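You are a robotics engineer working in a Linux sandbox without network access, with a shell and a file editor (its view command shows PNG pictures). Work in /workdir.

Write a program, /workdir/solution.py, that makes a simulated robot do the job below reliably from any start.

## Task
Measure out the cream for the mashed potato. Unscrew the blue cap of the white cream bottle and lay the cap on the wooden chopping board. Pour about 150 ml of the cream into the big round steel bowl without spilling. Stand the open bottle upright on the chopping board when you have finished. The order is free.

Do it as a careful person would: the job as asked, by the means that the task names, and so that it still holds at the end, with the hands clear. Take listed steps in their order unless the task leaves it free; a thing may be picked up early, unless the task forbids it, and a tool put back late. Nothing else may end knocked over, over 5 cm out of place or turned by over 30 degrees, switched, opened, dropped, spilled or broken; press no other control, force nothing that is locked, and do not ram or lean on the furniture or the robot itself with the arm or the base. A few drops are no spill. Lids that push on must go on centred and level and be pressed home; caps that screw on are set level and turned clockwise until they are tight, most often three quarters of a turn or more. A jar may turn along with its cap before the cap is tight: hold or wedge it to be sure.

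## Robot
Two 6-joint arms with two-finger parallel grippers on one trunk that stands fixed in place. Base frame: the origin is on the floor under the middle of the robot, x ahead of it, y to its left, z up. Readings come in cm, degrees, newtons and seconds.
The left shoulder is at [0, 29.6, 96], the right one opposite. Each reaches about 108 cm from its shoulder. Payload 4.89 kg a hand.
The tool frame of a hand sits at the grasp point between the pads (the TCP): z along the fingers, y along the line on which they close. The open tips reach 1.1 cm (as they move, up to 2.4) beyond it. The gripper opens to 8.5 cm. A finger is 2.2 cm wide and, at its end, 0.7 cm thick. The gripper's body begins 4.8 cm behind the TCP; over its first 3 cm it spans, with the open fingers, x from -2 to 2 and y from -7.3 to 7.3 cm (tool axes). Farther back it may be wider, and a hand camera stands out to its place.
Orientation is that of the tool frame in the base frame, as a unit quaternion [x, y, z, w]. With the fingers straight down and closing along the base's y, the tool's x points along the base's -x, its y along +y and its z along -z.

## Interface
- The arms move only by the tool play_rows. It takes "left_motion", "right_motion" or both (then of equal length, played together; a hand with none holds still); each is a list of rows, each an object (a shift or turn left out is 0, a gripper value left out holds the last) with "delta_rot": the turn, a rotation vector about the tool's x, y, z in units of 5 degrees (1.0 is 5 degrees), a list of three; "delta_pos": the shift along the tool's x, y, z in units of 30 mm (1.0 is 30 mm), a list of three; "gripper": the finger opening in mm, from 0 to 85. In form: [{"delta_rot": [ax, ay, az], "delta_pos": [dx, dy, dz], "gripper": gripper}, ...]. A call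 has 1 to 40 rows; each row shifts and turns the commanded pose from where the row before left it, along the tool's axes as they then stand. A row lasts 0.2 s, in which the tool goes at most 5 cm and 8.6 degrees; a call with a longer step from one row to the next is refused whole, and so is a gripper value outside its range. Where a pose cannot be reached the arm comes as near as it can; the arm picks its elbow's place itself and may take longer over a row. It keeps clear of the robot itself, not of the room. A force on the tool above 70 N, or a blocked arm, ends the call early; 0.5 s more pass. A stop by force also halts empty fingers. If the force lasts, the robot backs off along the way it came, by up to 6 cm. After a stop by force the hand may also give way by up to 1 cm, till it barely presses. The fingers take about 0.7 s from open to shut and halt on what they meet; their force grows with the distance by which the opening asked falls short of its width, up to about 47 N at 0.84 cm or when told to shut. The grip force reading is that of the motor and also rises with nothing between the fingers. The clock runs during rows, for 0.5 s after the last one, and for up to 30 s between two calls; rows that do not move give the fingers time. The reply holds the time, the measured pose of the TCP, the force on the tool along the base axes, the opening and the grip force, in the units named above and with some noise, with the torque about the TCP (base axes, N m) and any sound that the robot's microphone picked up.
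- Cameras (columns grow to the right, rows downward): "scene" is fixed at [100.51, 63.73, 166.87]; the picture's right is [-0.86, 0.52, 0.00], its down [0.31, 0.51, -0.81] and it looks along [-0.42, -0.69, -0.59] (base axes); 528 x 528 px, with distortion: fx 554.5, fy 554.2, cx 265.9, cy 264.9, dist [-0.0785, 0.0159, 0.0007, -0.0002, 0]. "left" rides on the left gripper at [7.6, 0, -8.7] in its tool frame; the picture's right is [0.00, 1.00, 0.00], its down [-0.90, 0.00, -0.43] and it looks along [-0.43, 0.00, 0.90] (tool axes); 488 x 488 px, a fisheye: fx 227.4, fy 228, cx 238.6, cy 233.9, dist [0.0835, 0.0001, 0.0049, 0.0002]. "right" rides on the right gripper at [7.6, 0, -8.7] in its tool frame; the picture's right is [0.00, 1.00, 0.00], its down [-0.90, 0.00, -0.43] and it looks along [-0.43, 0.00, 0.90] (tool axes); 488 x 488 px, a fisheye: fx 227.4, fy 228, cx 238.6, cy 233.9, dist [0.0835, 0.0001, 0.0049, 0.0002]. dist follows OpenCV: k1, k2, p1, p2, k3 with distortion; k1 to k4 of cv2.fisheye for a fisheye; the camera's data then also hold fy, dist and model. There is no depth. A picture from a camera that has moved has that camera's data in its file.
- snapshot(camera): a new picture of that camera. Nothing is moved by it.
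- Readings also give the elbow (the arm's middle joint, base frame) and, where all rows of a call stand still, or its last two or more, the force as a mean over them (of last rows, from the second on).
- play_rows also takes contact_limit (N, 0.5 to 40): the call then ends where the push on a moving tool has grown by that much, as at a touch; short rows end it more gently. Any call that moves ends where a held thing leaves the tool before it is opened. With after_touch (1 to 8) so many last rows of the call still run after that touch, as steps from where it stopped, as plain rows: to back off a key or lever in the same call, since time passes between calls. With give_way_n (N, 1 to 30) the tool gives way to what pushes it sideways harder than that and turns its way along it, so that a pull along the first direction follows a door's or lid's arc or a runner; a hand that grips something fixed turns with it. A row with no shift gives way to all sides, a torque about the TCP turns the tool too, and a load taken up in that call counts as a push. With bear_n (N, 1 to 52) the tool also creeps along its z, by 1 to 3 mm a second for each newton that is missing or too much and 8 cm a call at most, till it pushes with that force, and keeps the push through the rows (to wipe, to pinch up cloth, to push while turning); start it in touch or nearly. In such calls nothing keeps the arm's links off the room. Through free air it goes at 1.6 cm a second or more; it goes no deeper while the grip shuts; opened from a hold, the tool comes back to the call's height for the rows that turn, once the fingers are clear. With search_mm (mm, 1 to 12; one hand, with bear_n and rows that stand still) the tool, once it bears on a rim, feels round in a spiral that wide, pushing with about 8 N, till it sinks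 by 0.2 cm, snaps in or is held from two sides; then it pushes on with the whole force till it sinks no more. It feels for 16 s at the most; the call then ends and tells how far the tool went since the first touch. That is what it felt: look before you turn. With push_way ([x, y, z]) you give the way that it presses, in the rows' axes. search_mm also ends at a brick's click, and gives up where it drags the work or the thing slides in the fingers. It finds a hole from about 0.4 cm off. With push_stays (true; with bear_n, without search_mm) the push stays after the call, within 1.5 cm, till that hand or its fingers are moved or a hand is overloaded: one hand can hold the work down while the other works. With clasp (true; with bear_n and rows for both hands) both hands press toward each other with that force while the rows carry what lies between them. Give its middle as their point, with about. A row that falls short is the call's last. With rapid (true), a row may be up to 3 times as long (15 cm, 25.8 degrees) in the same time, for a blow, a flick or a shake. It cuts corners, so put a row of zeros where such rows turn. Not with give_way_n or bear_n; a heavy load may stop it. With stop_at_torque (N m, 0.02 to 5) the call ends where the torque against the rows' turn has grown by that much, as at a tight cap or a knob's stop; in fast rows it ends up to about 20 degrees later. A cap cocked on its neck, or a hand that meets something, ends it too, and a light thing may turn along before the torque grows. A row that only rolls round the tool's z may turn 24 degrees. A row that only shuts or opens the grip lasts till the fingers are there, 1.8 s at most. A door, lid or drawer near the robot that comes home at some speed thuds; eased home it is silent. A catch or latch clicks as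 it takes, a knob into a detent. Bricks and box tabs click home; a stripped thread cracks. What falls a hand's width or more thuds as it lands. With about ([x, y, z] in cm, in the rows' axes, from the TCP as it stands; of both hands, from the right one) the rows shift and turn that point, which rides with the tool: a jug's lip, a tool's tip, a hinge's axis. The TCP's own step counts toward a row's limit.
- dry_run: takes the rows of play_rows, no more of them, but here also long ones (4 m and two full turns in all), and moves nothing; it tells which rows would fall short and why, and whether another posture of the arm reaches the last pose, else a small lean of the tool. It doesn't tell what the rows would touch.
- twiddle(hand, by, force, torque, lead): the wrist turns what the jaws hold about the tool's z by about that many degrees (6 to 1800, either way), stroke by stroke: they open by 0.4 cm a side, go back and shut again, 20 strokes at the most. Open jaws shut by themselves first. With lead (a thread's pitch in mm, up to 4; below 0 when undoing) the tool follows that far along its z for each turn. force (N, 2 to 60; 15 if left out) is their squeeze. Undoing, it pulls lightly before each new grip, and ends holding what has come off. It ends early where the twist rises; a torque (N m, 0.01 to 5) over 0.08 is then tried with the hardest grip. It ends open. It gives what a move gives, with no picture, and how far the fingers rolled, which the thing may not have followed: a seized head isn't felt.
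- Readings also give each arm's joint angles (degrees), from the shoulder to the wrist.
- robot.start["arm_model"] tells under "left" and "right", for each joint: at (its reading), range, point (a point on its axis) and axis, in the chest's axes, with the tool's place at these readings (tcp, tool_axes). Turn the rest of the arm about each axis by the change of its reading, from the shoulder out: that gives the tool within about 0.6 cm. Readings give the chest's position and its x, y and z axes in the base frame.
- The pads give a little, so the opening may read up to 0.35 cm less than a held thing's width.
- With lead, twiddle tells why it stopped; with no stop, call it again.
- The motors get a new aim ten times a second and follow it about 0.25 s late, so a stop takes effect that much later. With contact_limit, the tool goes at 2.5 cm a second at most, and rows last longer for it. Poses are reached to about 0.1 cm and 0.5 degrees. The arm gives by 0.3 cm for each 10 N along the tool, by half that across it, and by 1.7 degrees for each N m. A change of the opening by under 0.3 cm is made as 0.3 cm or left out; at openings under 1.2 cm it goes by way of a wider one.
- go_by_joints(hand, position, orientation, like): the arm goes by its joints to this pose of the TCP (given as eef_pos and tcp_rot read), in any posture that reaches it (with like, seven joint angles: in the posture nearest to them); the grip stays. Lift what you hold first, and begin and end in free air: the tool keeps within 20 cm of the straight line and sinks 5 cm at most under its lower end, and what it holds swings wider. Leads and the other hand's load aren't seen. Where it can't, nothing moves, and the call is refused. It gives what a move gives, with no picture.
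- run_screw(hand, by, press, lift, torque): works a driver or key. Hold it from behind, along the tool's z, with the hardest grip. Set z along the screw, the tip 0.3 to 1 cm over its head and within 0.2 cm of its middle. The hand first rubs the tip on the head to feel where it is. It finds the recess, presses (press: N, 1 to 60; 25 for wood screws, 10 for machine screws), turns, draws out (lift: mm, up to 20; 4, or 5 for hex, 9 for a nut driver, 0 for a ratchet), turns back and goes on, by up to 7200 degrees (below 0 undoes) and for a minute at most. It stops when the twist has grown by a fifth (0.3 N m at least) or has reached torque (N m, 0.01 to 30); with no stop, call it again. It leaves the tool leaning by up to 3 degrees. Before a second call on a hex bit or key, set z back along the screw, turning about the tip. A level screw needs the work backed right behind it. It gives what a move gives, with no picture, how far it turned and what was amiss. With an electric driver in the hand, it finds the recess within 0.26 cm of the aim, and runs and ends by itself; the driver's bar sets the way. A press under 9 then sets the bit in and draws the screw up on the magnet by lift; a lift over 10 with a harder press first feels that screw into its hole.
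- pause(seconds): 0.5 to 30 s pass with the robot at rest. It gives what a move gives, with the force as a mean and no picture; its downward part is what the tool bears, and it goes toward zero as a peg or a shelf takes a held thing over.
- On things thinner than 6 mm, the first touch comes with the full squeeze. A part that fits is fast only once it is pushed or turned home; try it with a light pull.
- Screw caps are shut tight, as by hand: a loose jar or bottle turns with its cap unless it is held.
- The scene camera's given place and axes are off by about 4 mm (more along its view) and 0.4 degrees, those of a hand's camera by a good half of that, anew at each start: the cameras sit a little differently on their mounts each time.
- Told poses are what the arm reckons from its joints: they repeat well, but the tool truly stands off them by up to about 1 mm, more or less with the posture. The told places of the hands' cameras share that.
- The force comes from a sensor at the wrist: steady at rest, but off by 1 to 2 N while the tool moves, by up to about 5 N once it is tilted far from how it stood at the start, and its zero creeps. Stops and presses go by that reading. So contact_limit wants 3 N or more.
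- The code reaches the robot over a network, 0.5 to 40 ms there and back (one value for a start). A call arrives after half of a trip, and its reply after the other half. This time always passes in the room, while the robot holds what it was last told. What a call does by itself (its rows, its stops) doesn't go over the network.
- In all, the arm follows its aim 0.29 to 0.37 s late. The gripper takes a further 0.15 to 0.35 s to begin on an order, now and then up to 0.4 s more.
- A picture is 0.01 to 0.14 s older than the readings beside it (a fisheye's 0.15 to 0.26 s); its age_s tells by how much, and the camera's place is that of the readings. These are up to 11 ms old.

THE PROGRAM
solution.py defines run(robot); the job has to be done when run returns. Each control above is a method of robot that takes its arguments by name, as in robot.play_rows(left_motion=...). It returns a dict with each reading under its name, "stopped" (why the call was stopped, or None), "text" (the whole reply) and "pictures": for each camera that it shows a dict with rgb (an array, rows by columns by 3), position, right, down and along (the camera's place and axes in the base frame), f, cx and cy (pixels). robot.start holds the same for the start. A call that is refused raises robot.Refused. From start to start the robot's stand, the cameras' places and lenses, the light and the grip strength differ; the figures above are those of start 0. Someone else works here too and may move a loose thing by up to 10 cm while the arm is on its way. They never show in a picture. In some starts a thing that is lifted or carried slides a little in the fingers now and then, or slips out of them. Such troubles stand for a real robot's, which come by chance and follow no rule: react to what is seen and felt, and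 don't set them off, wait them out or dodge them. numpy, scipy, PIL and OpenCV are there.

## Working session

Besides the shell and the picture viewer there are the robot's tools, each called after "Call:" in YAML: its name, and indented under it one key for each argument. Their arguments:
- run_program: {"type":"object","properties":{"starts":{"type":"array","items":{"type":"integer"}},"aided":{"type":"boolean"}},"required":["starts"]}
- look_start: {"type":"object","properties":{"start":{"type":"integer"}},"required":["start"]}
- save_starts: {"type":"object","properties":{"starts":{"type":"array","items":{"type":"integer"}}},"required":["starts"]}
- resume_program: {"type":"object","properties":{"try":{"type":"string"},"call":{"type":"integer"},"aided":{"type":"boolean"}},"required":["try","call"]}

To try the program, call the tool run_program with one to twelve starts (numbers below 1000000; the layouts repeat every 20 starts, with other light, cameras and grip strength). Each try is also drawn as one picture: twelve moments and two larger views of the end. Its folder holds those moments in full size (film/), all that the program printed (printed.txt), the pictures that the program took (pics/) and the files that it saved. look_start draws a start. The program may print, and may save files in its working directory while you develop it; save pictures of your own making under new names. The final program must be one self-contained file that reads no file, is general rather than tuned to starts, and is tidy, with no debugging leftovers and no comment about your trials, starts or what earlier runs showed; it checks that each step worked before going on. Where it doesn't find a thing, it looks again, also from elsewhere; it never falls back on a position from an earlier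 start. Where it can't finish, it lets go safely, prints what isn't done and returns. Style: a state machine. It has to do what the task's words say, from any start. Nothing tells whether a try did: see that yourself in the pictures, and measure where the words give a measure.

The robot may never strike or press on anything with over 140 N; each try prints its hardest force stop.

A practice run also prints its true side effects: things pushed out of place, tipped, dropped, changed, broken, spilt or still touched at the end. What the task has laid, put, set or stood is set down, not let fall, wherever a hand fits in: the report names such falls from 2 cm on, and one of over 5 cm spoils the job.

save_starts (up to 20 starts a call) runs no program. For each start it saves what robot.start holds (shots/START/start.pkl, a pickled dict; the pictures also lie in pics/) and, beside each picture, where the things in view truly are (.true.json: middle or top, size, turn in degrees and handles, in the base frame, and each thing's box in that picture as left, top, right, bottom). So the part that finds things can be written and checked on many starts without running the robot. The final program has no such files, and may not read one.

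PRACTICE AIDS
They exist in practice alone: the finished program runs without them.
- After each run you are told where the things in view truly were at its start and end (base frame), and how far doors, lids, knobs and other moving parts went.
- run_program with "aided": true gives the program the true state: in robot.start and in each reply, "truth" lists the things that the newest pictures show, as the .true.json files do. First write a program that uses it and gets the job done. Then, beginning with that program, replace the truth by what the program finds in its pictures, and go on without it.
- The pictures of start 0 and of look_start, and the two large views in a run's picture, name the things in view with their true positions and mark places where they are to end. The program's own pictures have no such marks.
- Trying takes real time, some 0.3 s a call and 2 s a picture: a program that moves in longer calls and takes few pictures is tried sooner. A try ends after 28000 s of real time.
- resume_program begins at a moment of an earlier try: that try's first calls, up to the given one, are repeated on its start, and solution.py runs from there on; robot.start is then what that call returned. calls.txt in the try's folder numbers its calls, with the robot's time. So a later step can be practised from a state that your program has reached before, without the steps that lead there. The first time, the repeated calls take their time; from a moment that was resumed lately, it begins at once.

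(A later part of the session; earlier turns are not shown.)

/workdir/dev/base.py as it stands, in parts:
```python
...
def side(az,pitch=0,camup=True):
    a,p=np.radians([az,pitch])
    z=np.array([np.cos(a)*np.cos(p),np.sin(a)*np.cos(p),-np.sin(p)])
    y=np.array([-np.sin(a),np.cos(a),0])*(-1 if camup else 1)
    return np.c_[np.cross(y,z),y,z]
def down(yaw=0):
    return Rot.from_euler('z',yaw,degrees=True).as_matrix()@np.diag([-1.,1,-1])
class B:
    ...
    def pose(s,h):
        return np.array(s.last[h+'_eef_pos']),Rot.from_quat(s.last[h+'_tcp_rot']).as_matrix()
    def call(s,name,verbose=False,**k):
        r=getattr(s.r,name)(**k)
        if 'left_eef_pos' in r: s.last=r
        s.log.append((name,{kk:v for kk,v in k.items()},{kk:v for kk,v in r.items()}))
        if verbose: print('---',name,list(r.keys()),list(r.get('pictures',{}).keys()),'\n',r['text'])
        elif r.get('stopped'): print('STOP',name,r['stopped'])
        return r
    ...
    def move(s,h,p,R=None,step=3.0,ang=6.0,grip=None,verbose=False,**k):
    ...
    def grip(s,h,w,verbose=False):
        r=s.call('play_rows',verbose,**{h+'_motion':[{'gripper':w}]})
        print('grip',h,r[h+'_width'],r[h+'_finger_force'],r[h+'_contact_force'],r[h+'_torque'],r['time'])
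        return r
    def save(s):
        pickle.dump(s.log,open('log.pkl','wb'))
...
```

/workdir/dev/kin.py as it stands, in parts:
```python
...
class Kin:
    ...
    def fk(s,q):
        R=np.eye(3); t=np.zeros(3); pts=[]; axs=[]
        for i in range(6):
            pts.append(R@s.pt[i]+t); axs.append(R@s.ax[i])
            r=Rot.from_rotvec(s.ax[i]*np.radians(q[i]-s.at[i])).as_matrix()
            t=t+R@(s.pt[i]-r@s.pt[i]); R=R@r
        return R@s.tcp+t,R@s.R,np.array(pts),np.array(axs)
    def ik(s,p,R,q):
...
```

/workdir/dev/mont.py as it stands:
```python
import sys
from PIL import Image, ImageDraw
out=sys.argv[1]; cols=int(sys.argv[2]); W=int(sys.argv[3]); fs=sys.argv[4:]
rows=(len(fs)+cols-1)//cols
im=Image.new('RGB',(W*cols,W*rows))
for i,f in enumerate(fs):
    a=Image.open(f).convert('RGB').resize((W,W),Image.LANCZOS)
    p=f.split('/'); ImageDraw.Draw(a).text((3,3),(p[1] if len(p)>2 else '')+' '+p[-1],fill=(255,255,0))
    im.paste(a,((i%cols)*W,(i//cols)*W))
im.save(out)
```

View /workdir/view/m.png

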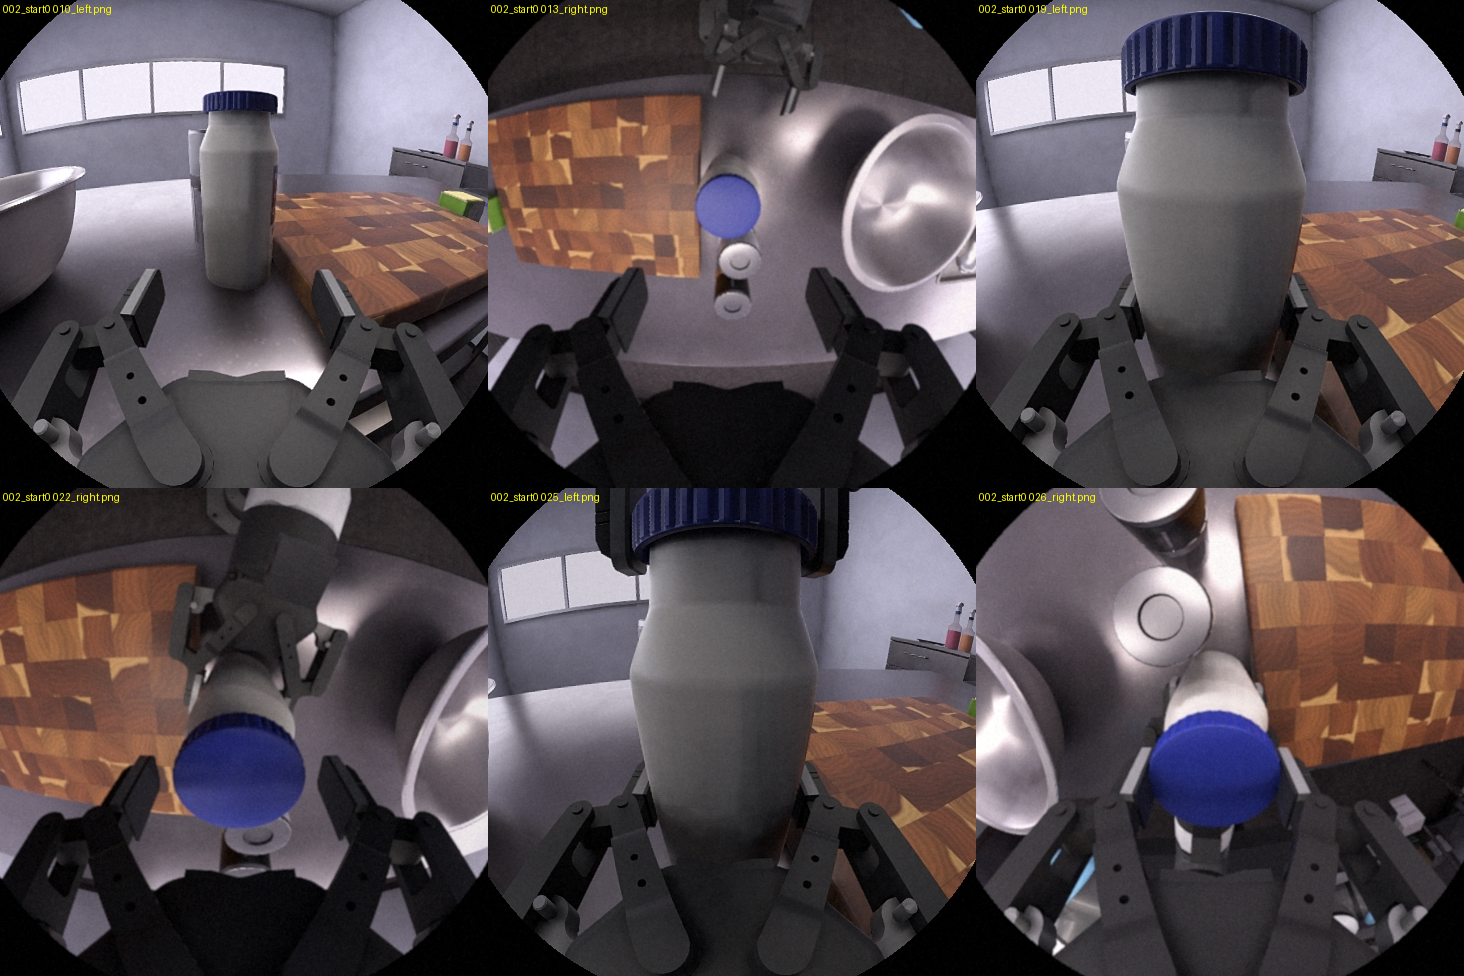

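```bash
cd /workdir; cat > dev/e2.py <<'E'
def tilt(R,a):
    return R@Rot.from_euler('z',-a,degrees=True).as_matrix()
def run(robot):
    b=B(robot)
    p,R=b.pose('right')
    b.move('right',p+[0,0,4],step=1)
    b.move('right',[68,-42,112],down(90))
    b.move('right',[68,-42,98])
    b.move('right',[68,-42,93],step=0.5,contact_limit=4)
    b.grip('right',80)
    b.move('right',[68,-42,116])
    b.move('right',[73,-8.5,112],down(0))
    b.call('snapshot',camera='right')
    b.move('right',[72,-8.5,122],down(0))
    b.call('snapshot',camera='right')
    b.call('snapshot',camera='left')
    b.move('right',[60,-30,125],down(0))
    p,R=b.pose('left'); R=side(-15)
    def w(n,sec):
        for i in range(n):
            r=b.call('pause',seconds=sec); print('W',r['time'],r['left_mean force'],r['left_torque'],r['right_mean force'],r['left_width'],r['left_finger_force'])
    w(2,2)
    b.move('left',p+[-1,0,3],R,step=0.7)
    w(12,2)
    w(4,10)
    b.move('left',[64,8,114],R,step=1.5)
    w(4,2)
    for a in (10,20,30,20,10,0):
        b.move('left',[64,8,114],tilt(R,a),ang=3)
        w(2,2)
    b.call('snapshot',camera='left')
    b.call('snapshot',camera='scene')
    b.save()
E
cat dev/base.py dev/e2.py > solution.py
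```

```text
(no output)
```

Call:
resume_program:
  try: "002_start0"
  call: 19
  aided: true

```text
start 0: the program ran to its end; ended at 208 s after 56 calls; force stops 0; side effects: cream is still touched; picture: runs/003_start0/film.png
truly, at the start (base frame, cm): cream bottle middle [65.8, -8.5, 98.7], turned 65.0 degrees; steel mixing bowl middle [68.0, 22.0, 95.9], turned 90.0 degrees; chopping board top [68.0, -34.8, 93.2], turned 90.0 degrees; cream cap middle [65.8, -8.5, 107.0], turned 65.0 degrees
truly, at the end (base frame, cm): cream bottle middle [64.0, 8.0, 115.8], turned 68.0 degrees; steel mixing bowl middle [68.0, 22.0, 95.9], turned 90.0 degrees; chopping board top [68.0, -34.8, 93.2], turned 90.0 degrees; salt mill head middle [73.5, -7.0, 102.2], turned to 0.0 degrees (shut 0.0, open 360.0); salt mill middle [73.5, -7.0, 94.9], turned 90.0 degrees; pepper mill head middle [80.8, -7.8, 102.2], turned to 0.0 degrees (shut 0.0, open 360.0); pepper mill middle [80.8, -7.8, 94.9], turned 90.0 degrees; cream cap middle [68.1, -42.1, 94.0], turned -24.0 degrees; end-grain chopping board middle [68.0, -34.8, 91.6], turned 88.0 degrees
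truly, parts that move: salt mill head turns from 0 (shut) to 360 (open) degrees: 0 at the start, 0 to 0 on the way, 0 at the end; pepper mill head turns from 0 (shut) to 360 (open) degrees: 0 at the start, 0 to 0 on the way, 0 at the end
, -0.16, 0.16] [0.12, 0.49, -0.06] [0.91, 0.34, -0.05] 6.81 43.1
W 134.2 [0.45, -0.13, 0.16] [0.12, 0.48, -0.04] [0.88, 0.27, -0.09] 6.81 43.2
W 144.7 [0.44, -0.13, 0.1] [0.13, 0.51, -0.05] [0.86, 0.23, -0.1] 6.81 43.1
W 155.2 [0.39, -0.15, 0.15] [0.13, 0.5, -0.02] [0.76, 0.3, -0.12] 6.81 42.9
move left [ 64   8 114] err [ 0.03 -0.04 -0.06] [-0.     0.    -0.275] t 158.8 F [-0.1, -0.8, -0.3] q [21.0, 7.7, 0.0, 103.4, 21.1, -95.7, 0.1]
W 161.4 [-0.05, -0.46, 0.06] [0.12, 0.43, 0.05] [0.54, 0.17, 0.22] 6.81 43.2
W 163.9 [-0.05, -0.47, 0.05] [0.14, 0.48, 0.05] [0.58, 0.17, 0.25] 6.81 43.4
W 166.5 [-0.05, -0.44, 0.05] [0.13, 0.45, 0.01] [0.57, 0.22, 0.34] 6.81 43.4
W 169.0 [-0.07, -0.45, 0.02] [0.13, 0.49, 0.01] [0.59, 0.22, 0.35] 6.81 43.3
move left [ 64   8 114] err [-0.03 -0.06  0.  ] [ 0.166 -0.111 -0.001] t 170.4 F [0.2, -0.2, 0.5] q [21.2, 7.7, 0.0, 103.4, 21.2, -96.2, 9.8]
W 172.9 [0.09, -0.09, 0.79] [0.17, 0.58, -0.06] [0.62, 0.21, 0.35] 6.81 43.3
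W 175.5 [0.1, -0.09, 0.79] [0.16, 0.56, -0.06] [0.59, 0.19, 0.34] 6.81 42.6
move left [ 64   8 114] err [ 0.   -0.04 -0.03] [0.072 0.239 0.022] t 176.9 F [0.2, -0.4, 0.4] q [21.2, 7.8, 0.0, 103.2, 20.7, -96.2, 20.1]
W 179.4 [0.17, -0.25, 0.28] [0.15, 0.49, -0.04] [0.59, 0.22, 0.37] 6.81 43.0
W 182.0 [0.18, -0.22, 0.28] [0.15, 0.49, -0.04] [0.56, 0.26, 0.39] 6.81 43.1
move left [ 64   8 114] err [0.07 0.08 0.03] [0.146 0.026 0.088] t 183.4 F [0.0, -0.3, 0.2] q [21.0, 7.7, 0.0, 103.3, 21.0, -96.0, 29.9]
W 185.9 [0.1, -0.42, 0.35] [0.16, 0.5, 0.0] [0.47, 0.31, 0.43] 6.81 43.3
W 188.4 [0.1, -0.43, 0.35] [0.16, 0.51, -0.04] [0.44, 0.26, 0.47] 6.81 43.1
move left [ 64   8 114] err [ 0.02 -0.03 -0.08] [-0.468 -0.092  0.093] t 189.8 F [0.2, -0.5, 0.7] q [21.1, 7.8, 0.0, 103.5, 21.5, -96.2, 20.3]
W 192.4 [0.11, -0.39, 0.56] [0.14, 0.53, 0.06] [0.46, 0.25, 0.5] 6.81 42.8
W 194.9 [0.1, -0.38, 0.55] [0.16, 0.53, 0.02] [0.48, 0.31, 0.52] 6.81 43.4
move left [ 64   8 114] err [-0.01  0.03  0.  ] [ 0.326 -0.132 -0.003] t 196.3 F [0.3, -0.2, 0.4] q [21.1, 7.7, 0.0, 103.4, 21.1, -96.1, 9.7]
W 198.9 [0.15, -0.14, 0.5] [0.15, 0.53, -0.06] [0.36, 0.32, 0.62] 6.81 43.4
W 201.4 [0.15, -0.15, 0.52] [0.15, 0.46, -0.03] [0.34, 0.33, 0.64] 6.81 42.9
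move left [ 64   8 114] err [-0.06 -0.05  0.04] [-0.22   0.192 -0.034] t 202.8 F [0.4, 0.1, 0.5] q [21.2, 7.7, 0.0, 103.2, 20.7, -96.3, 0.3]
W 205.3 [0.29, 0.1, 0.57] [0.14, 0.51, -0.08] [0.35, 0.36, 0.65] 6.81 43.0
W 207.9 [0.29, 0.07, 0.57] [0.15, 0.54, -0.1] [0.3, 0.39, 0.66] 6.81 43.2
```

```bash
cd /workdir; cut -c1-200 runs/003_start0/printed.txt | head -36; P=runs/003_start0/pics; ls $P/*.png; python3 dev/mont.py view/m.png 3 488 $(ls $P/*.png | tail -5)
```

```text
move right [ 65.8   -8.38 112.47] err [-0.01 -0.01 -0.01] [0. 0. 0.] t 57.7 F [0.1, -0.1, -0.2] q [18.0, 25.3, 0.0, 61.5, 86.7, 89.9, -151.8]
move right [ 68 -42 112] err [ 0.12  0.   -0.02] [ 0.162 -0.162  0.324] t 61.1 F [0.0, 0.3, -0.3] q [-12.5, 15.6, 0.0, 75.6, 91.3, 89.8, -102.8]
move right [ 68 -42  98] err [ 0.06 -0.06  0.03] [-0.081 -0.081  0.081] t 62.7 F [-0.1, 0.2, 0.2] q [-12.6, 19.0, 0.0, 91.9, 111.1, 89.8, -103.0]
STOP play_rows stopped in row 9 (right hand): the force on the tool changed by as much as was asked; the commanded pose now lies on the row's line, as far along as the tool got
move right [ 68 -42  93] err [-0.08  0.01  2.11] [-0.001  0.162  0.   ] t 65.0 F [0.6, 0.3, 0.9] q [-12.5, 20.4, 0.0, 94.5, 115.1, 89.9, -102.9]
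grip right 8.05 0.0 [0.0, 0.2, 0.0] [-0.03, -0.01, 0.0] 66.2
move right [ 68 -42 116] err [-0.1   0.03 -0.03] [ 0.001 -0.162 -0.   ] t 68.2 F [0.4, 0.2, -0.3] q [-12.5, 15.4, 0.0, 70.0, 85.5, 89.9, -102.9]
move right [ 73.   -8.5 112. ] err [ 0.1  -0.05  0.01] [-0.115 -0.115 -0.229] t 72.0 F [-0.1, -0.2, 0.5] q [16.3, 36.1, 0.0, 45.4, 81.5, 90.2, 16.5]
move right [ 72.   -8.5 122. ] err [ 0.07  0.07 -0.07] [-0.115  0.229 -0.115] t 73.5 F [0.3, 0.0, 0.2] q [16.5, 42.2, 0.0, 19.3, 61.2, 90.1, 16.6]
move right [ 60 -30 125] err [ 0.03 -0.05  0.01] [ 0.229  0.229 -0.115] t 76.0 F [0.3, 0.0, -0.3] q [-1.6, 8.4, 0.0, 65.0, 73.2, 89.8, -1.6]
W 78.5 [0.13, -0.38, 3.73] [0.14, 0.48, -0.03] [0.53, 0.18, -0.15] 6.81 43.2
W 81.0 [0.09, -0.5, 3.71] [0.14, 0.51, -0.02] [0.56, 0.13, -0.12] 6.81 43.4
move left [64.86 -8.45 99.98] err [0.01 0.01 0.03] [0.011 0.08  0.218] t 82.7 F [0.5, 0.0, -0.2] q [37.7, 32.2, 0.0, 91.8, 33.9, -112.9, 0.1]
W 85.2 [0.37, -0.17, 0.0] [0.11, 0.49, -0.05] [0.6, 0.13, -0.12] 6.81 43.1
W 87.7 [0.37, -0.16, 0.03] [0.12, 0.48, -0.09] [0.64, 0.18, -0.13] 6.81 43.6
W 90.3 [0.38, -0.16, 0.04] [0.11, 0.47, -0.05] [0.7, 0.21, -0.12] 6.81 43.1
W 92.8 [0.35, -0.18, 0.05] [0.11, 0.46, 0.0] [0.73, 0.21, -0.14] 6.81 43.0
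W 95.3 [0.37, -0.17, 0.05] [0.12, 0.49, -0.04] [0.78, 0.23, -0.16] 6.81 43.0
W 97.9 [0.38, -0.18, 0.08] [0.12, 0.5, -0.02] [0.8, 0.21, -0.14] 6.81 43.6
W 100.4 [0.35, -0.17, 0.07] [0.12, 0.49, -0.05] [0.83, 0.19, -0.05] 6.81 43.4
W 103.0 [0.36, -0.17, 0.07] [0.12, 0.48, -0.05] [0.91, 0.21, -0.02] 6.81 43.2
W 105.5 [0.37, -0.13, 0.06] [0.13, 0.49, -0.04] [0.99, 0.22, 0.01] 6.81 43.1
W 108.0 [0.39, -0.15, 0.11] [0.12, 0.5, -0.06] [1.0, 0.23, -0.01] 6.81 43.1
W 110.6 [0.39, -0.14, 0.14] [0.12, 0.49, -0.05] [1.0, 0.27, -0.02] 6.81 43.2
W 113.1 [0.36, -0.17, 0.15] [0.11, 0.47, -0.04] [0.94, 0.29, -0.02] 6.81 43.1
W 123.6 [0.41, -0.16, 0.16] [0.12, 0.49, -0.06] [0.91, 0.34, -0.05] 6.81 43.1
W 134.2 [0.45, -0.13, 0.16] [0.12, 0.48, -0.04] [0.88, 0.27, -0.09] 6.81 43.2
W 144.7 [0.44, -0.13, 0.1] [0.13, 0.51, -0.05] [0.86, 0.23, -0.1] 6.81 43.1
W 155.2 [0.39, -0.15, 0.15] [0.13, 0.5, -0.02] [0.76, 0.3, -0.12] 6.81 42.9
move left [ 64   8 114] err [ 0.03 -0.04 -0.06] [-0.     0.    -0.275] t 158.8 F [-0.1, -0.8, -0.3] q [21.0, 7.7, 0.0, 103.4, 21.1, -95.7, 0.1]
W 161.4 [-0.05, -0.46, 0.06] [0.12, 0.43, 0.05] [0.54, 0.17, 0.22] 6.81 43.2
W 163.9 [-0.05, -0.47, 0.05] [0.14, 0.48, 0.05] [0.58, 0.17, 0.25] 6.81 43.4
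W 166.5 [-0.05, -0.44, 0.05] [0.13, 0.45, 0.01] [0.57, 0.22, 0.34] 6.81 43.4
W 169.0 [-0.07, -0.45, 0.02] [0.13, 0.49, 0.01] [0.59, 0.22, 0.35] 6.81 43.3
move left [ 64   8 114] err [-0.03 -0.06  0.  ] [ 0.166 -0.111 -0.001] t 170.4 F [0.2, -0.2, 0.5] q [21.2, 7.7, 0.0, 103.4, 21.2, -96.2, 9.8]
W 172.9 [0.09, -0.09, 0.79] [0.17, 0.58, -0.06] [0.62, 0.21, 0.35] 6.81 43.3
runs/003_start0/pics/035_right.png
runs/003_start0/pics/038_right.png
runs/003_start0/pics/039_left.png
runs/003_start0/pics/098_left.png
runs/003_start0/pics/099_scene.png
```

View /workdir/view/m.png

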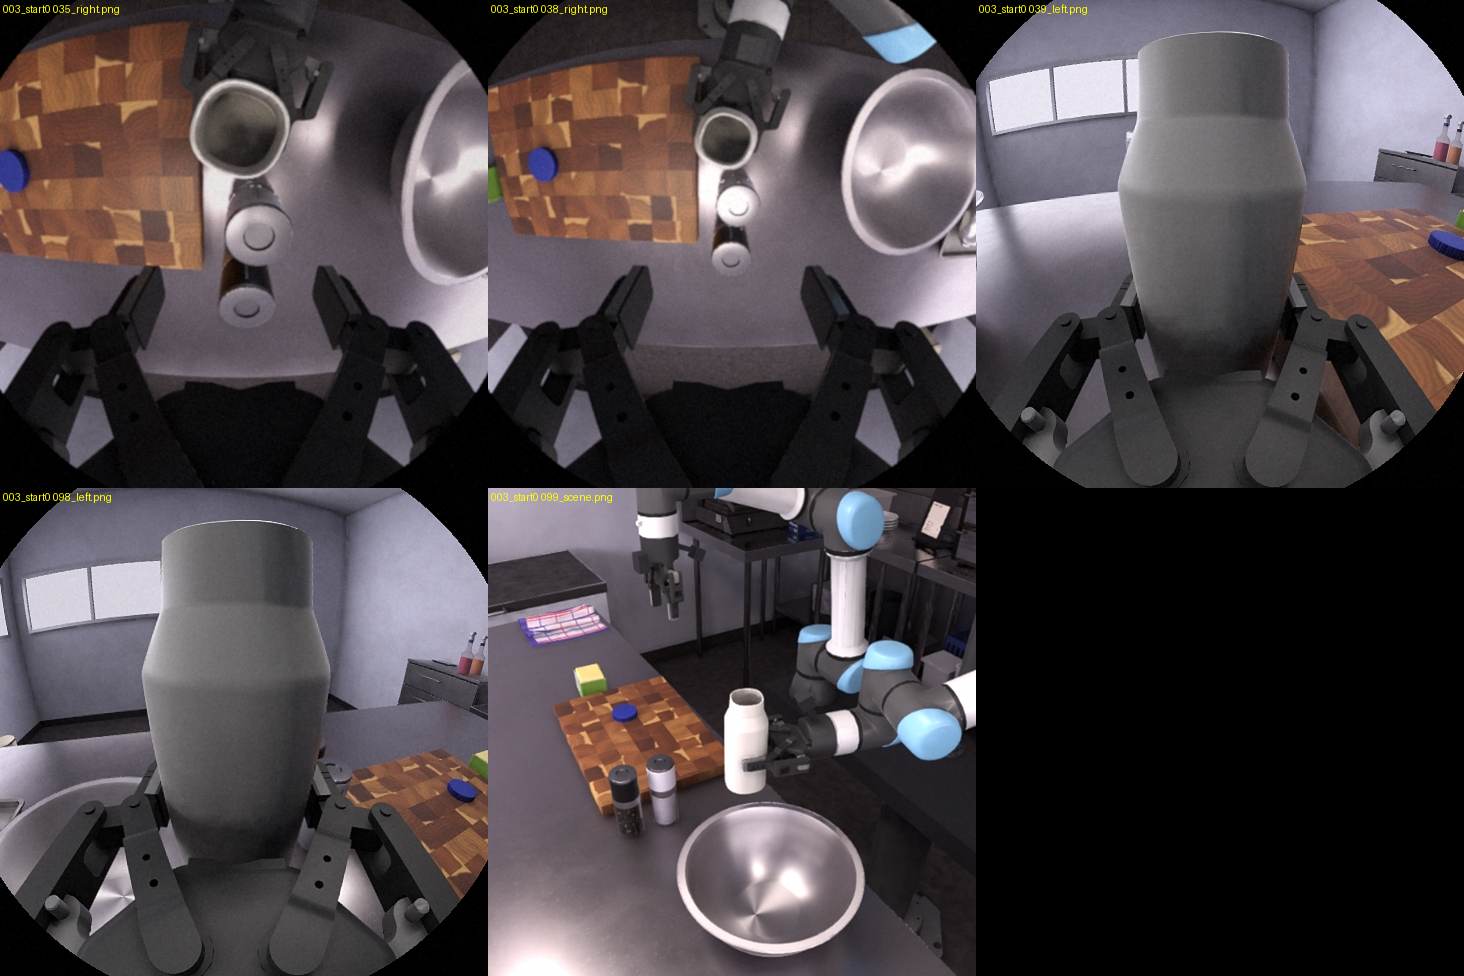

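```bash
cd /workdir; cat > dev/k2.py <<'E'
import sys; sys.path.insert(0,'dev')
from kin import *
np.set_printoptions(precision=1,suppress=True,linewidth=200)
d=pickle.load(open('shots/0/start.pkl','rb'))
k=Kin(d['arm_model']['right'])
for C in [(68,22),(73,27),(63,27),(78,35)]:
  for az in (60,75,90):
    for pitch in (45,35):
        R=side(az,pitch,True); a=np.radians(az)
        cam=np.array([C[0]-11*np.cos(a),C[1]-11*np.sin(a),123])
        p=cam-R@[7.6,0,-8.7]
        for q0 in ([40,30,60,130,90,-130],[40,30,60,130,90,130]):
            q,ok=k.ik(p,R,q0); pts=k.fk(q)[2]
        print(C,az,pitch,p,ok,q,'w1',pts[3],'w2',pts[4])
k=Kin(d['arm_model']['left'])
for C in [(68,22),(73,27),(63,27),(78,35)]:
    for az in (-15,0):
        q,ok=k.ik(np.array([C[0],C[1]+13,111]),side(az,0,True),[21,8,103,21,-95,0]); print(C,az,ok,q)
E
python3 dev/k2.py
```

```text
(68, 22) 60 45 [ 62.9  13.1 111.5] True [ 27.6  23.3  85.8 149.3  67.7 155.8] w1 [ 53.4 -16.5 122.1] w2 [ 47.6  -5.2 122.1]
(68, 22) 60 35 [ 63.9  14.9 111.8] True [ 27.2  26.1  88.3 164.6  63.7 159.7] w1 [ 54.1 -16.5 118. ] w2 [ 48.3  -5.2 118. ]
(68, 22) 75 45 [ 65.4  12.1 111.5] True [ 22.8  26.5  79.3 137.3  56.  137.6] w1 [ 58.  -19.4 123.4] w2 [ 53.1  -7.7 123.4]
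(68, 22) 75 35 [ 65.9  14.  111.8] True [ 22.3  28.8  82.2 151.9  49.3 143. ] w1 [ 58.6 -19.7 119.1] w2 [ 53.7  -8.  119.1]
(68, 22) 90 45 [ 68.   11.8 111.5] True [ 19.9  32.2  67.4 118.4  48.3 117.1] w1 [ 63.4 -20.5 125.4] w2 [ 59.1  -8.6 125.4]
(68, 22) 90 35 [ 68.   13.8 111.8] True [ 19.3  33.5  71.3 130.1  39.4 121.4] w1 [ 63.7 -21.  121.4] w2 [ 59.5  -9.1 121.4]
(73, 27) 60 45 [ 67.9  18.1 111.5] True [ 29.3  32.9  71.2 144.9  68.9 157.2] w1 [ 58.9 -11.5 122.1] w2 [ 52.7  -0.4 122.1]
(73, 27) 60 35 [ 68.9  19.9 111.8] True [ 29.   35.4  73.6 159.7  65.1 161. ] w1 [ 59.6 -11.5 117.9] w2 [ 53.4  -0.4 117.9]
(73, 27) 75 45 [ 70.4  17.1 111.5] True [ 24.9  36.5  63.7 132.9  57.2 139.8] w1 [ 63.6 -14.5 123.2] w2 [ 58.3  -3.  123.2]
(73, 27) 75 35 [ 70.9  19.  111.8] True [ 24.5  38.6  66.6 147.4  50.8 145.1] w1 [ 64.3 -14.7 118.9] w2 [ 59.   -3.2 118.9]
(73, 27) 90 45 [ 73.   16.8 111.5] True [ 22.1  43.5  49.1 113.2  49.1 119.9] w1 [ 69.1 -15.6 125.1] w2 [ 64.3  -3.9 125.1]
(73, 27) 90 35 [ 73.   18.8 111.8] True [ 21.6  44.3  53.6 125.6  40.4 124.6] w1 [ 69.4 -16.1 121. ] w2 [ 64.8  -4.3 121. ]
(63, 27) 60 45 [ 57.9  18.1 111.5] True [ 34.   23.4  86.1 151.5  71.9 160.9] w1 [ 50.3 -11.4 121.9] w2 [ 43.2  -0.8 121.9]
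(63, 27) 60 35 [ 58.9  19.9 111.8] True [ 33.7  26.2  88.5 166.6  68.7 164.1] w1 [ 50.9 -11.3 117.8] w2 [ 43.8  -0.7 117.8]
(63, 27) 75 45 [ 60.4  17.1 111.5] True [ 28.7  25.8  81.  141.5  59.3 143.5] w1 [ 54.8 -14.5 122.9] w2 [ 48.7  -3.4 122.9]
(63, 27) 75 35 [ 60.9  19.  111.8] True [ 28.2  28.3  83.7 156.4  53.4 148.6] w1 [ 55.4 -14.7 118.7] w2 [ 49.4  -3.5 118.7]
(63, 27) 90 45 [ 63.   16.8 111.5] True [ 25.2  30.7  70.8 124.7  50.2 123.7] w1 [ 60.1 -15.7 124.7] w2 [ 54.7  -4.3 124.7]
(63, 27) 90 35 [ 63.   18.8 111.8] True [ 24.7  32.4  74.4 137.6  41.9 128.7] w1 [ 60.5 -16.2 120.5] w2 [ 55.2  -4.6 120.5]
(78, 35) 60 45 [ 72.9  26.1 111.5] True [ 32.7  47.5  46.6 135.7  71.1 159.9] w1 [ 64.9  -3.4 121.9] w2 [ 58.    7.3 121.9]
(78, 35) 60 35 [ 73.9  27.9 111.8] True [ 32.4  49.3  49.3 150.3  67.7 163.3] w1 [ 65.5  -3.3 117.8] w2 [ 58.7   7.4 117.8]
(78, 35) 75 45 [ 75.4  25.1 111.5] True [ 28.6  52.7  35.7 122.9  59.2 143.4] w1 [ 69.8  -6.5 122.9] w2 [ 63.7   4.7 122.9]
(78, 35) 75 35 [ 75.9  27.  111.8] True [ 28.2  53.9  39.5 137.8  53.3 148.6] w1 [ 70.4  -6.7 118.7] w2 [ 64.4   4.5 118.7]
(78, 35) 90 45 [ 78.   24.8 111.5] False [ 25.8  65.7   8.4  97.7  50.4 124.4] w1 [ 74.5  -8.1 124.3] w2 [ 69.    3.3 124.3]
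(78, 35) 90 35 [ 78.   26.8 111.8] True [ 25.4  66.7  12.  110.2  42.3 129.6] w1 [ 75.7  -8.2 120.5] w2 [ 70.3   3.3 120.4]
(68, 22) -15 True [-19.2   1.5 114.9  26.5 -55.8   0. ]
(68, 22) 0 True [ -9.9   1.3 115.2  26.5 -80.1   0. ]
(73, 27) -15 True [-23.4   8.7 107.   25.7 -51.6   0. ]
(73, 27) 0 True [-15.6   7.4 108.6  25.9 -74.4   0. ]
(63, 27) -15 True [-30.5  -5.5 121.7  26.2 -44.5   0. ]
(63, 27) 0 True [-20.6  -7.1 123.1  26.  -69.4   0. ]
(78, 35) -15 True [-29.7  16.9  96.6  23.5 -45.3   0. ]
(78, 35) 0 True [-23.3  14.4 100.   24.4 -66.7   0. ]
```

```bash
cd /workdir; cat > dev/e3.py <<'E'
def tilt(R,a):
    return R@Rot.from_euler('z',a,degrees=True).as_matrix()
def run(robot):
    b=B(robot)
    p,R=b.pose('right')
    b.move('right',p+[0,0,4],step=1)
    b.move('right',[68,-42,112],down(90))
    b.move('right',[68,-42,97])
    b.move('right',[68,-42,93],step=0.5,contact_limit=4)
    b.grip('right',80)
    b.move('right',[68,-42,116],down(0))
    p,R=b.pose('left'); R=side(-15)
    b.move('left',p+[-1,0,3],R,step=0.7)
    b.move('left',[62,-6,112],R,step=1.5)
    R=side(-10)
    C=np.array([68,22,0.])
    def at(a):
        Rt=tilt(R,a); lip=Rt@[10.4,2.6,0]
        t=C-2.5*R[:,1]-lip; t[2]=111.5
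        return t,Rt
    b.move('left',*at(0),step=1.5)
    b.move('right',[62,-10,118],side(75,60))
    b.move('right',[65.4,11.5,112.5],side(75,45))
    b.call('snapshot',camera='right')
    for a in (20,40,50,55,58,61,64,67,70,72,74,76,78,80,82,84,86,88,90):
        b.move('left',*at(a),step=1.5,ang=3 if a<45 else 1)
        if a>=50:
            r=b.call('snapshot',camera='right')
            r=b.call('pause',seconds=2); print('W',a,r['time'],r['left_mean force'],r['left_torque'],r['left_width'],r['left_finger_force'])
            r=b.call('snapshot',camera='right')
            if a in (64,76,86): b.call('snapshot',camera='left'); b.call('snapshot',camera='scene')
    print(r['truth'])
    b.save()
E
cat dev/base.py dev/e3.py > solution.py
```

```text
(no output)
```

Call:
resume_program:
  try: "002_start0"
  call: 19
  aided: true

```text
start 0: the program ran to its end; ended at 157 s after 88 calls; force stops 0; side effects: cream tipped; cream is still touched; picture: runs/004_start0/film.png
truly, at the start (base frame, cm): cream bottle middle [65.8, -8.5, 98.7], turned 65.0 degrees; steel mixing bowl middle [68.0, 22.0, 95.9], turned 90.0 degrees; chopping board top [68.0, -34.8, 93.2], turned 90.0 degrees; cream cap middle [65.8, -8.5, 107.0], turned 65.0 degrees
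truly, at the end (base frame, cm): cream bottle middle [70.0, 33.1, 111.5], turned -10.0 degrees; steel mixing bowl middle [68.0, 22.0, 95.9], turned 90.0 degrees; chopping board top [68.0, -34.8, 93.2], turned 90.0 degrees; salt mill head middle [73.5, -7.0, 102.2], turned to 0.0 degrees (shut 0.0, open 360.0); salt mill middle [73.5, -7.0, 94.9], turned 90.0 degrees; pepper mill head middle [80.8, -7.8, 102.2], turned to 0.0 degrees (shut 0.0, open 360.0); potato foil middle [80.0, 54.5, 93.4]; pepper mill middle [80.8, -7.8, 94.9], turned 90.0 degrees; potato tray middle [80.0, 60.0, 91.1], turned 90.0 degrees; potato foil middle [80.0, 65.6, 93.7]; potato masher middle [56.5, 68.0, 93.0], turned 90.0 degrees; serving spoon middle [64.5, 65.0, 91.1], turned 90.0 degrees
truly, parts that move: salt mill head turns from 0 (shut) to 360 (open) degrees: 0 at the start, 0 to 0 on the way, 0 at the end; pepper mill head turns from 0 (shut) to 360 (open) degrees: 0 at the start, 0 to 0 on the way, 0 at the end
move left [ 70.267  34.858 111.5  ] err [-0.037  0.032  0.05 ] [ 0.337 -0.434  0.081] t 146.6 F [0.0, -0.2, 1.5] q [-15.2, 3.8, 0.0, 111.8, 25.9, -64.8, -86.2]
W 86 149.2 [0.14, -0.08, 1.69] [0.1, 0.49, -0.02] 6.81 42.0
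move left [ 70.255  34.787 111.5  ] err [ 0.015 -0.047 -0.05 ] [ 0.112  0.102 -0.038] t 150.3 F [0.2, -0.1, 2.0] q [-15.0, 3.9, 0.0, 111.6, 25.4, -65.0, -88.2]
W 88 152.9 [0.06, -0.06, 2.14] [0.1, 0.51, -0.06] 6.81 41.8
move left [ 70.24   34.704 111.5  ] err [0.04  0.066 0.05 ] [0.01  0.114 0.016] t 153.9 F [0.5, -0.2, 2.0] q [-15.0, 3.9, 0.0, 111.5, 25.2, -65.0, -90.1]
W 90 156.5 [0.23, -0.25, 2.33] [0.11, 0.49, -0.03] 6.81 41.7
[{'name': 'cream bottle', 'centre': [70.0, 33.1, 111.5], 'size': [6.9, 6.9, 17.4], 'yaw': -10.0, 'tilt': 90, 'foot_top_z': [107.7, 115.4]}, {'name': 'steel mixing bowl', 'centre': [68.0, 22.0, 95.9], 'size': [29.4, 29.4, 11.8], 'yaw': 90.0, 'tilt': 0, 'foot_top_z': [90.0, 101.8]}, {'name': 'chopping board', 'top': [68.0, -34.8, 93.2], 'size': [40.0, 28.0], 'yaw': 90.0}, {'name': 'salt mill head', 'centre': [73.5, -7.0, 102.2], 'handles': [[73.5, -7.0, 102.3]], 'moves': 'turns', 'axis': [0.0, 0.0, -1.0], 'pivot': [73.5, -7.0, 101.9], 'now': 0.0, 'shut_open': [0.0, 360.0]}, {'name': 'salt mill', 'centre': [73.5, -7.0, 94.9], 'size': [5.4, 5.4, 9.8], 'yaw': 90.0, 'tilt': 0, 'foot_top_z': [90.0, 99.8]}, {'name': 'pepper mill head', 'centre': [80.8, -7.8, 102.2], 'handles': [[80.8, -7.8, 102.3]], 'moves': 'turns', 'axis': [0.0, 0.0, -1.0], 'pivot': [80.8, -7.8, 101.9], 'now': 0.0, 'shut_open': [0.0, 360.0]}, {'name': 'potato foil', 'centre': [80.0, 54.5, 93.4], 'corners': [[75.2, 52.3, 93.0], [86.1, 52.7, 93.0], [85.3, 56.2, 93.5], [75.1, 57.4, 92.9]], 'top_z': 96.6}, {'name': 'pepper mill', 'centre': [80.8, -7.8, 94.9], 'size': [5.4, 5.4, 9.8], 'yaw': 90.0, 'tilt': 0, 'foot_top_z': [90.0, 99.8]}, {'name': 'potato tray', 'centre': [80.0, 60.0, 91.1], 'size': [27.0, 20.0, 2.2], 'yaw': 90.0, 'tilt': 0, 'foot_top_z': [90.0, 92.2]}, {'name': 'potato foil',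 'centre': [80.0, 65.6, 93.7], 'corners': [[74.6, 66.5, 93.8], [76.3, 62.0, 93.1], [85.4, 64.6, 93.6], [83.7, 68.7, 93.4]], 'top_z': 97.3}, {'name': 'potato masher', 'centre': [56.5, 68.0, 93.0], 'size': [25.7, 9.0, 6.0], 'yaw': 90.0, 'tilt': 0, 'foot_top_z': [90.0, 96.0], 'handles': [[56.5, 60.4, 91.4]]}, {'name': 'serving spoon', 'centre': [64.5, 65.0, 91.1], 'size': [26.8, 5.7, 2.1], 'yaw': 90.0, 'tilt': 0, 'foot_top_z': [90.0, 92.2], 'handles': [[64.5, 61.3, 91.0]]}]
```

```bash
cd /workdir; grep '^W\|STOP' runs/004_start0/printed.txt; P=runs/004_start0/pics; python3 dev/mont.py view/m.png 5 320 $(ls $P/*right.png | awk 'NR%2==1')
```

```text
STOP play_rows stopped in row 7 (right hand): the force on the tool changed by as much as was asked; the commanded pose now lies on the row's line, as far along as the tool got
W 50 94.9 [0.14, -0.74, 0.35] [0.05, 0.51, 0.06] 6.81 43.1
W 55 99.1 [-0.04, -0.52, 0.17] [0.05, 0.49, -0.01] 6.81 43.0
W 58 103.2 [-0.02, -0.59, 0.43] [0.06, 0.53, 0.02] 6.81 42.8
W 61 107.0 [0.3, -0.65, 0.46] [0.05, 0.55, 0.02] 6.81 43.0
W 64 110.8 [0.02, -0.45, 0.54] [0.05, 0.53, 0.0] 6.81 43.3
W 67 115.0 [0.38, -0.07, 0.44] [0.05, 0.52, -0.04] 6.81 42.5
W 70 118.8 [-0.11, -0.46, 0.63] [0.07, 0.55, 0.0] 6.81 42.4
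W 72 122.6 [0.25, -0.57, 0.07] [0.07, 0.47, -0.02] 6.81 43.3
W 74 126.3 [-0.12, -0.46, 0.28] [0.07, 0.5, 0.04] 6.81 43.0
W 76 130.1 [0.31, -0.28, 0.44] [0.09, 0.53, -0.01] 6.81 43.2
W 78 134.0 [0.31, -0.41, 0.55] [0.07, 0.48, 0.0] 6.81 43.2
W 80 137.9 [0.3, 0.0, 0.93] [0.07, 0.47, -0.04] 6.81 43.1
W 82 141.5 [0.3, -0.1, 1.22] [0.09, 0.52, -0.09] 6.81 43.1
W 84 145.3 [-0.2, -0.21, 1.82] [0.08, 0.56, -0.05] 6.81 42.7
W 86 149.2 [0.14, -0.08, 1.69] [0.1, 0.49, -0.02] 6.81 42.0
W 88 152.9 [0.06, -0.06, 2.14] [0.1, 0.51, -0.06] 6.81 41.8
W 90 156.5 [0.23, -0.25, 2.33] [0.11, 0.49, -0.03] 6.81 41.7
```

View /workdir/view/m.png

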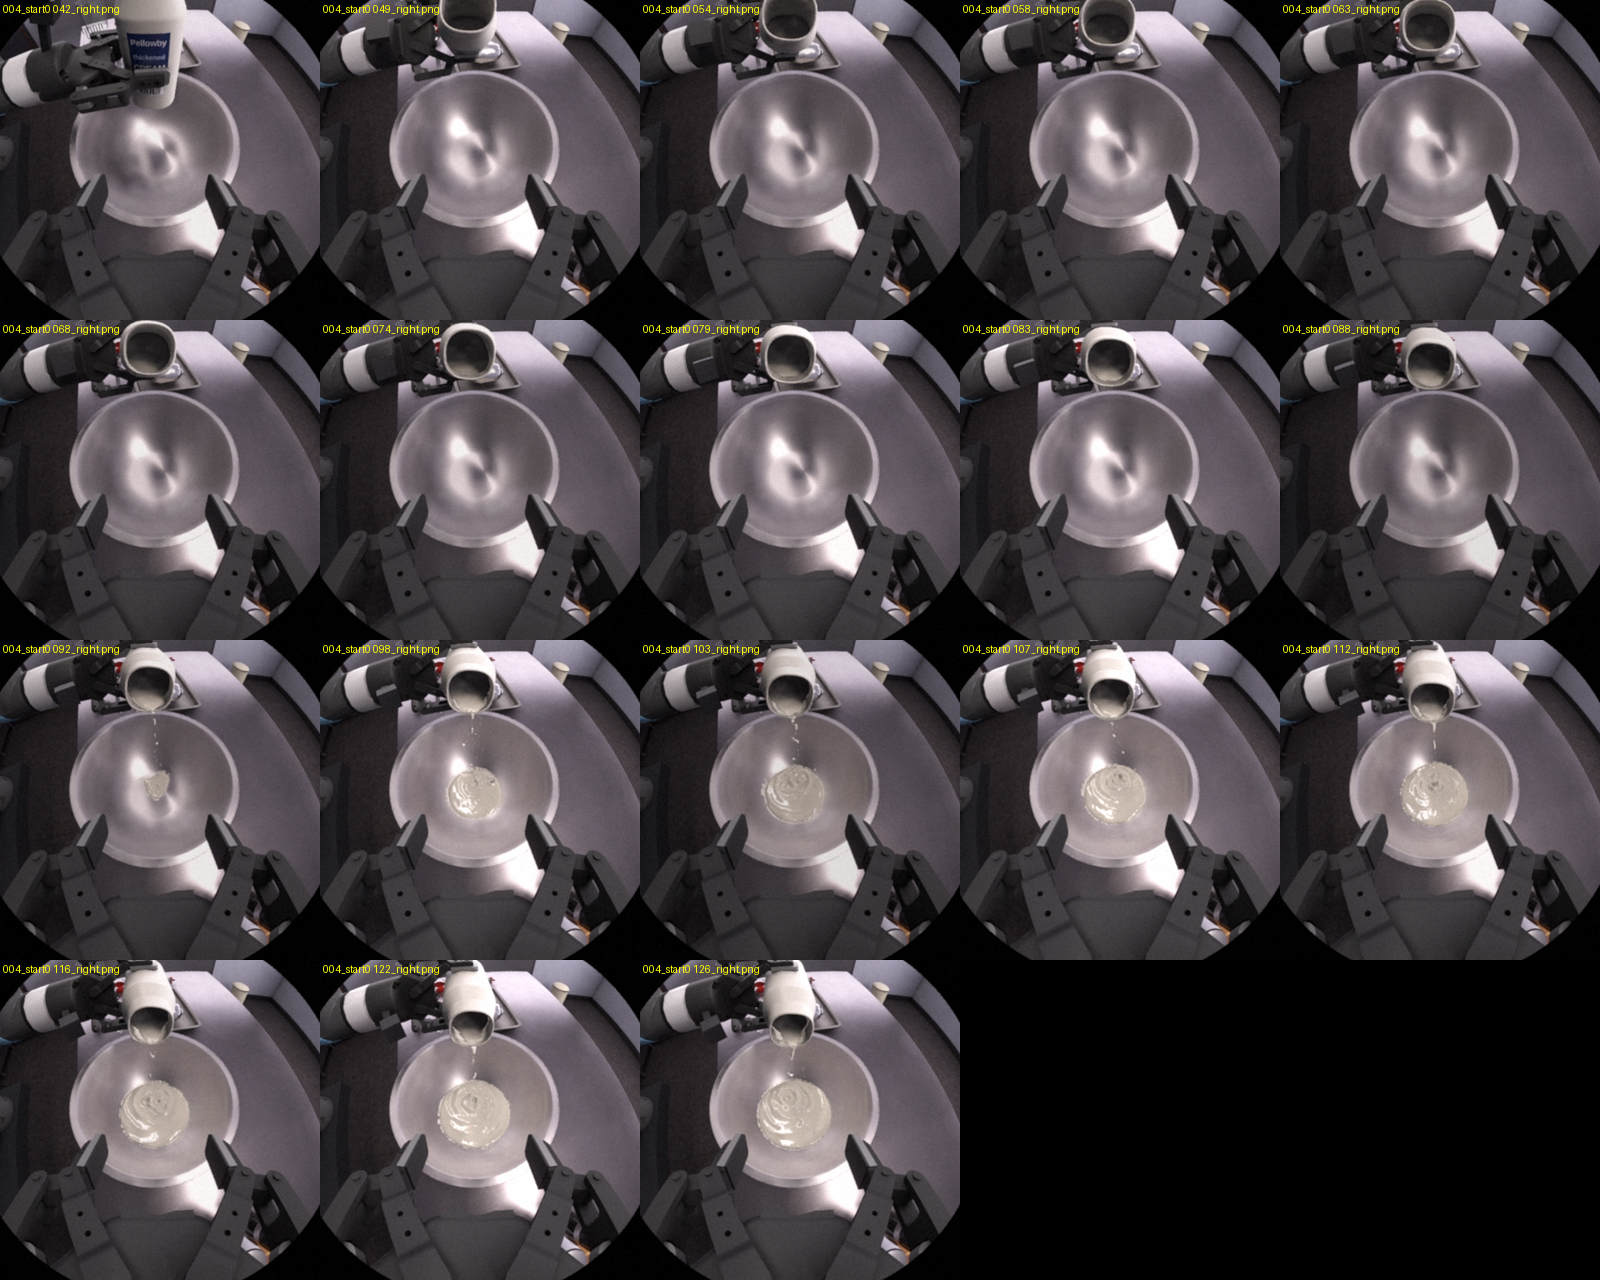

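```bash
cd /workdir; cat > dev/crop.py <<'E'
import sys
from PIL import Image, ImageDraw
out=sys.argv[1]; cols=int(sys.argv[2]); W=int(sys.argv[3]); box=tuple(map(int,sys.argv[4].split(','))); fs=sys.argv[5:]
H=int(W*(box[3]-box[1])/(box[2]-box[0]))
rows=(len(fs)+cols-1)//cols
im=Image.new('RGB',(W*cols,H*rows))
for i,f in enumerate(fs):
    a=Image.open(f).convert('RGB').crop(box).resize((W,H),Image.BICUBIC)
    ImageDraw.Draw(a).text((3,3),f.split('/')[1]+' '+f.split('/')[-1],fill=(255,255,0))
    im.paste(a,((i%cols)*W,(i//cols)*H))
im.save(out)
E
P=runs/004_start0/pics; ls $P/*.png | tr '\n' ' ' | sed 's#runs/004_start0/pics/##g'; python3 dev/crop.py view/m.png 4 400 150,10,320,310 $P/088_right.png $P/092_right.png $P/098_right.png $P/103_right.png $P/107_right.png $P/112_right.png $P/116_right.png $P/126_right.png; ls -la --time-style=full-iso $P/*.png | awk '{print $7,$9}' | sed 's#runs/004_start0/pics/##' | cut -c1-8,19- | tr '\n' ' '
```

```text
042_right.png 047_right.png 049_right.png 051_right.png 054_right.png 056_right.png 058_right.png 061_right.png 063_right.png 065_right.png 068_right.png 069_left.png 070_scene.png 072_right.png 074_right.png 076_right.png 079_right.png 081_right.png 083_right.png 085_right.png 088_right.png 090_right.png 092_right.png 093_left.png 094_scene.png 096_right.png 098_right.png 100_right.png 103_right.png 105_right.png 107_right.png 109_right.png 112_right.png 114_right.png 116_right.png 117_left.png 118_scene.png 120_right.png 122_right.png 124_right.png 126_right.png 00:00:00 042_right.png 00:00:00 047_right.png 00:00:00 049_right.png 00:00:00 051_right.png 00:00:00 054_right.png 00:00:00 056_right.png 00:00:00 058_right.png 00:00:00 061_right.png 00:00:00 063_right.png 00:00:00 065_right.png 00:00:00 068_right.png 00:00:00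 069_left.png 00:00:00 070_scene.png 00:00:00 072_right.png 00:00:00 074_right.png 00:00:00 076_right.png 00:00:00 079_right.png 00:00:00 081_right.png 00:00:00 083_right.png 00:00:00 085_right.png 00:00:00 088_right.png 00:00:00 090_right.png 00:00:00 092_right.png 00:00:00 093_left.png 00:00:00 094_scene.png 00:00:00 096_right.png 00:00:00 098_right.png 00:00:00 100_right.png 00:00:00 103_right.png 00:00:00 105_right.png 00:00:00 107_right.png 00:00:00 109_right.png 00:00:00 112_right.png 00:00:00 114_right.png 00:00:00 116_right.png 00:00:00 117_left.png 00:00:00 118_scene.png 00:00:00 120_right.png 00:00:00 122_right.png 00:00:00 124_right.png 00:00:00 126_right.png 
```

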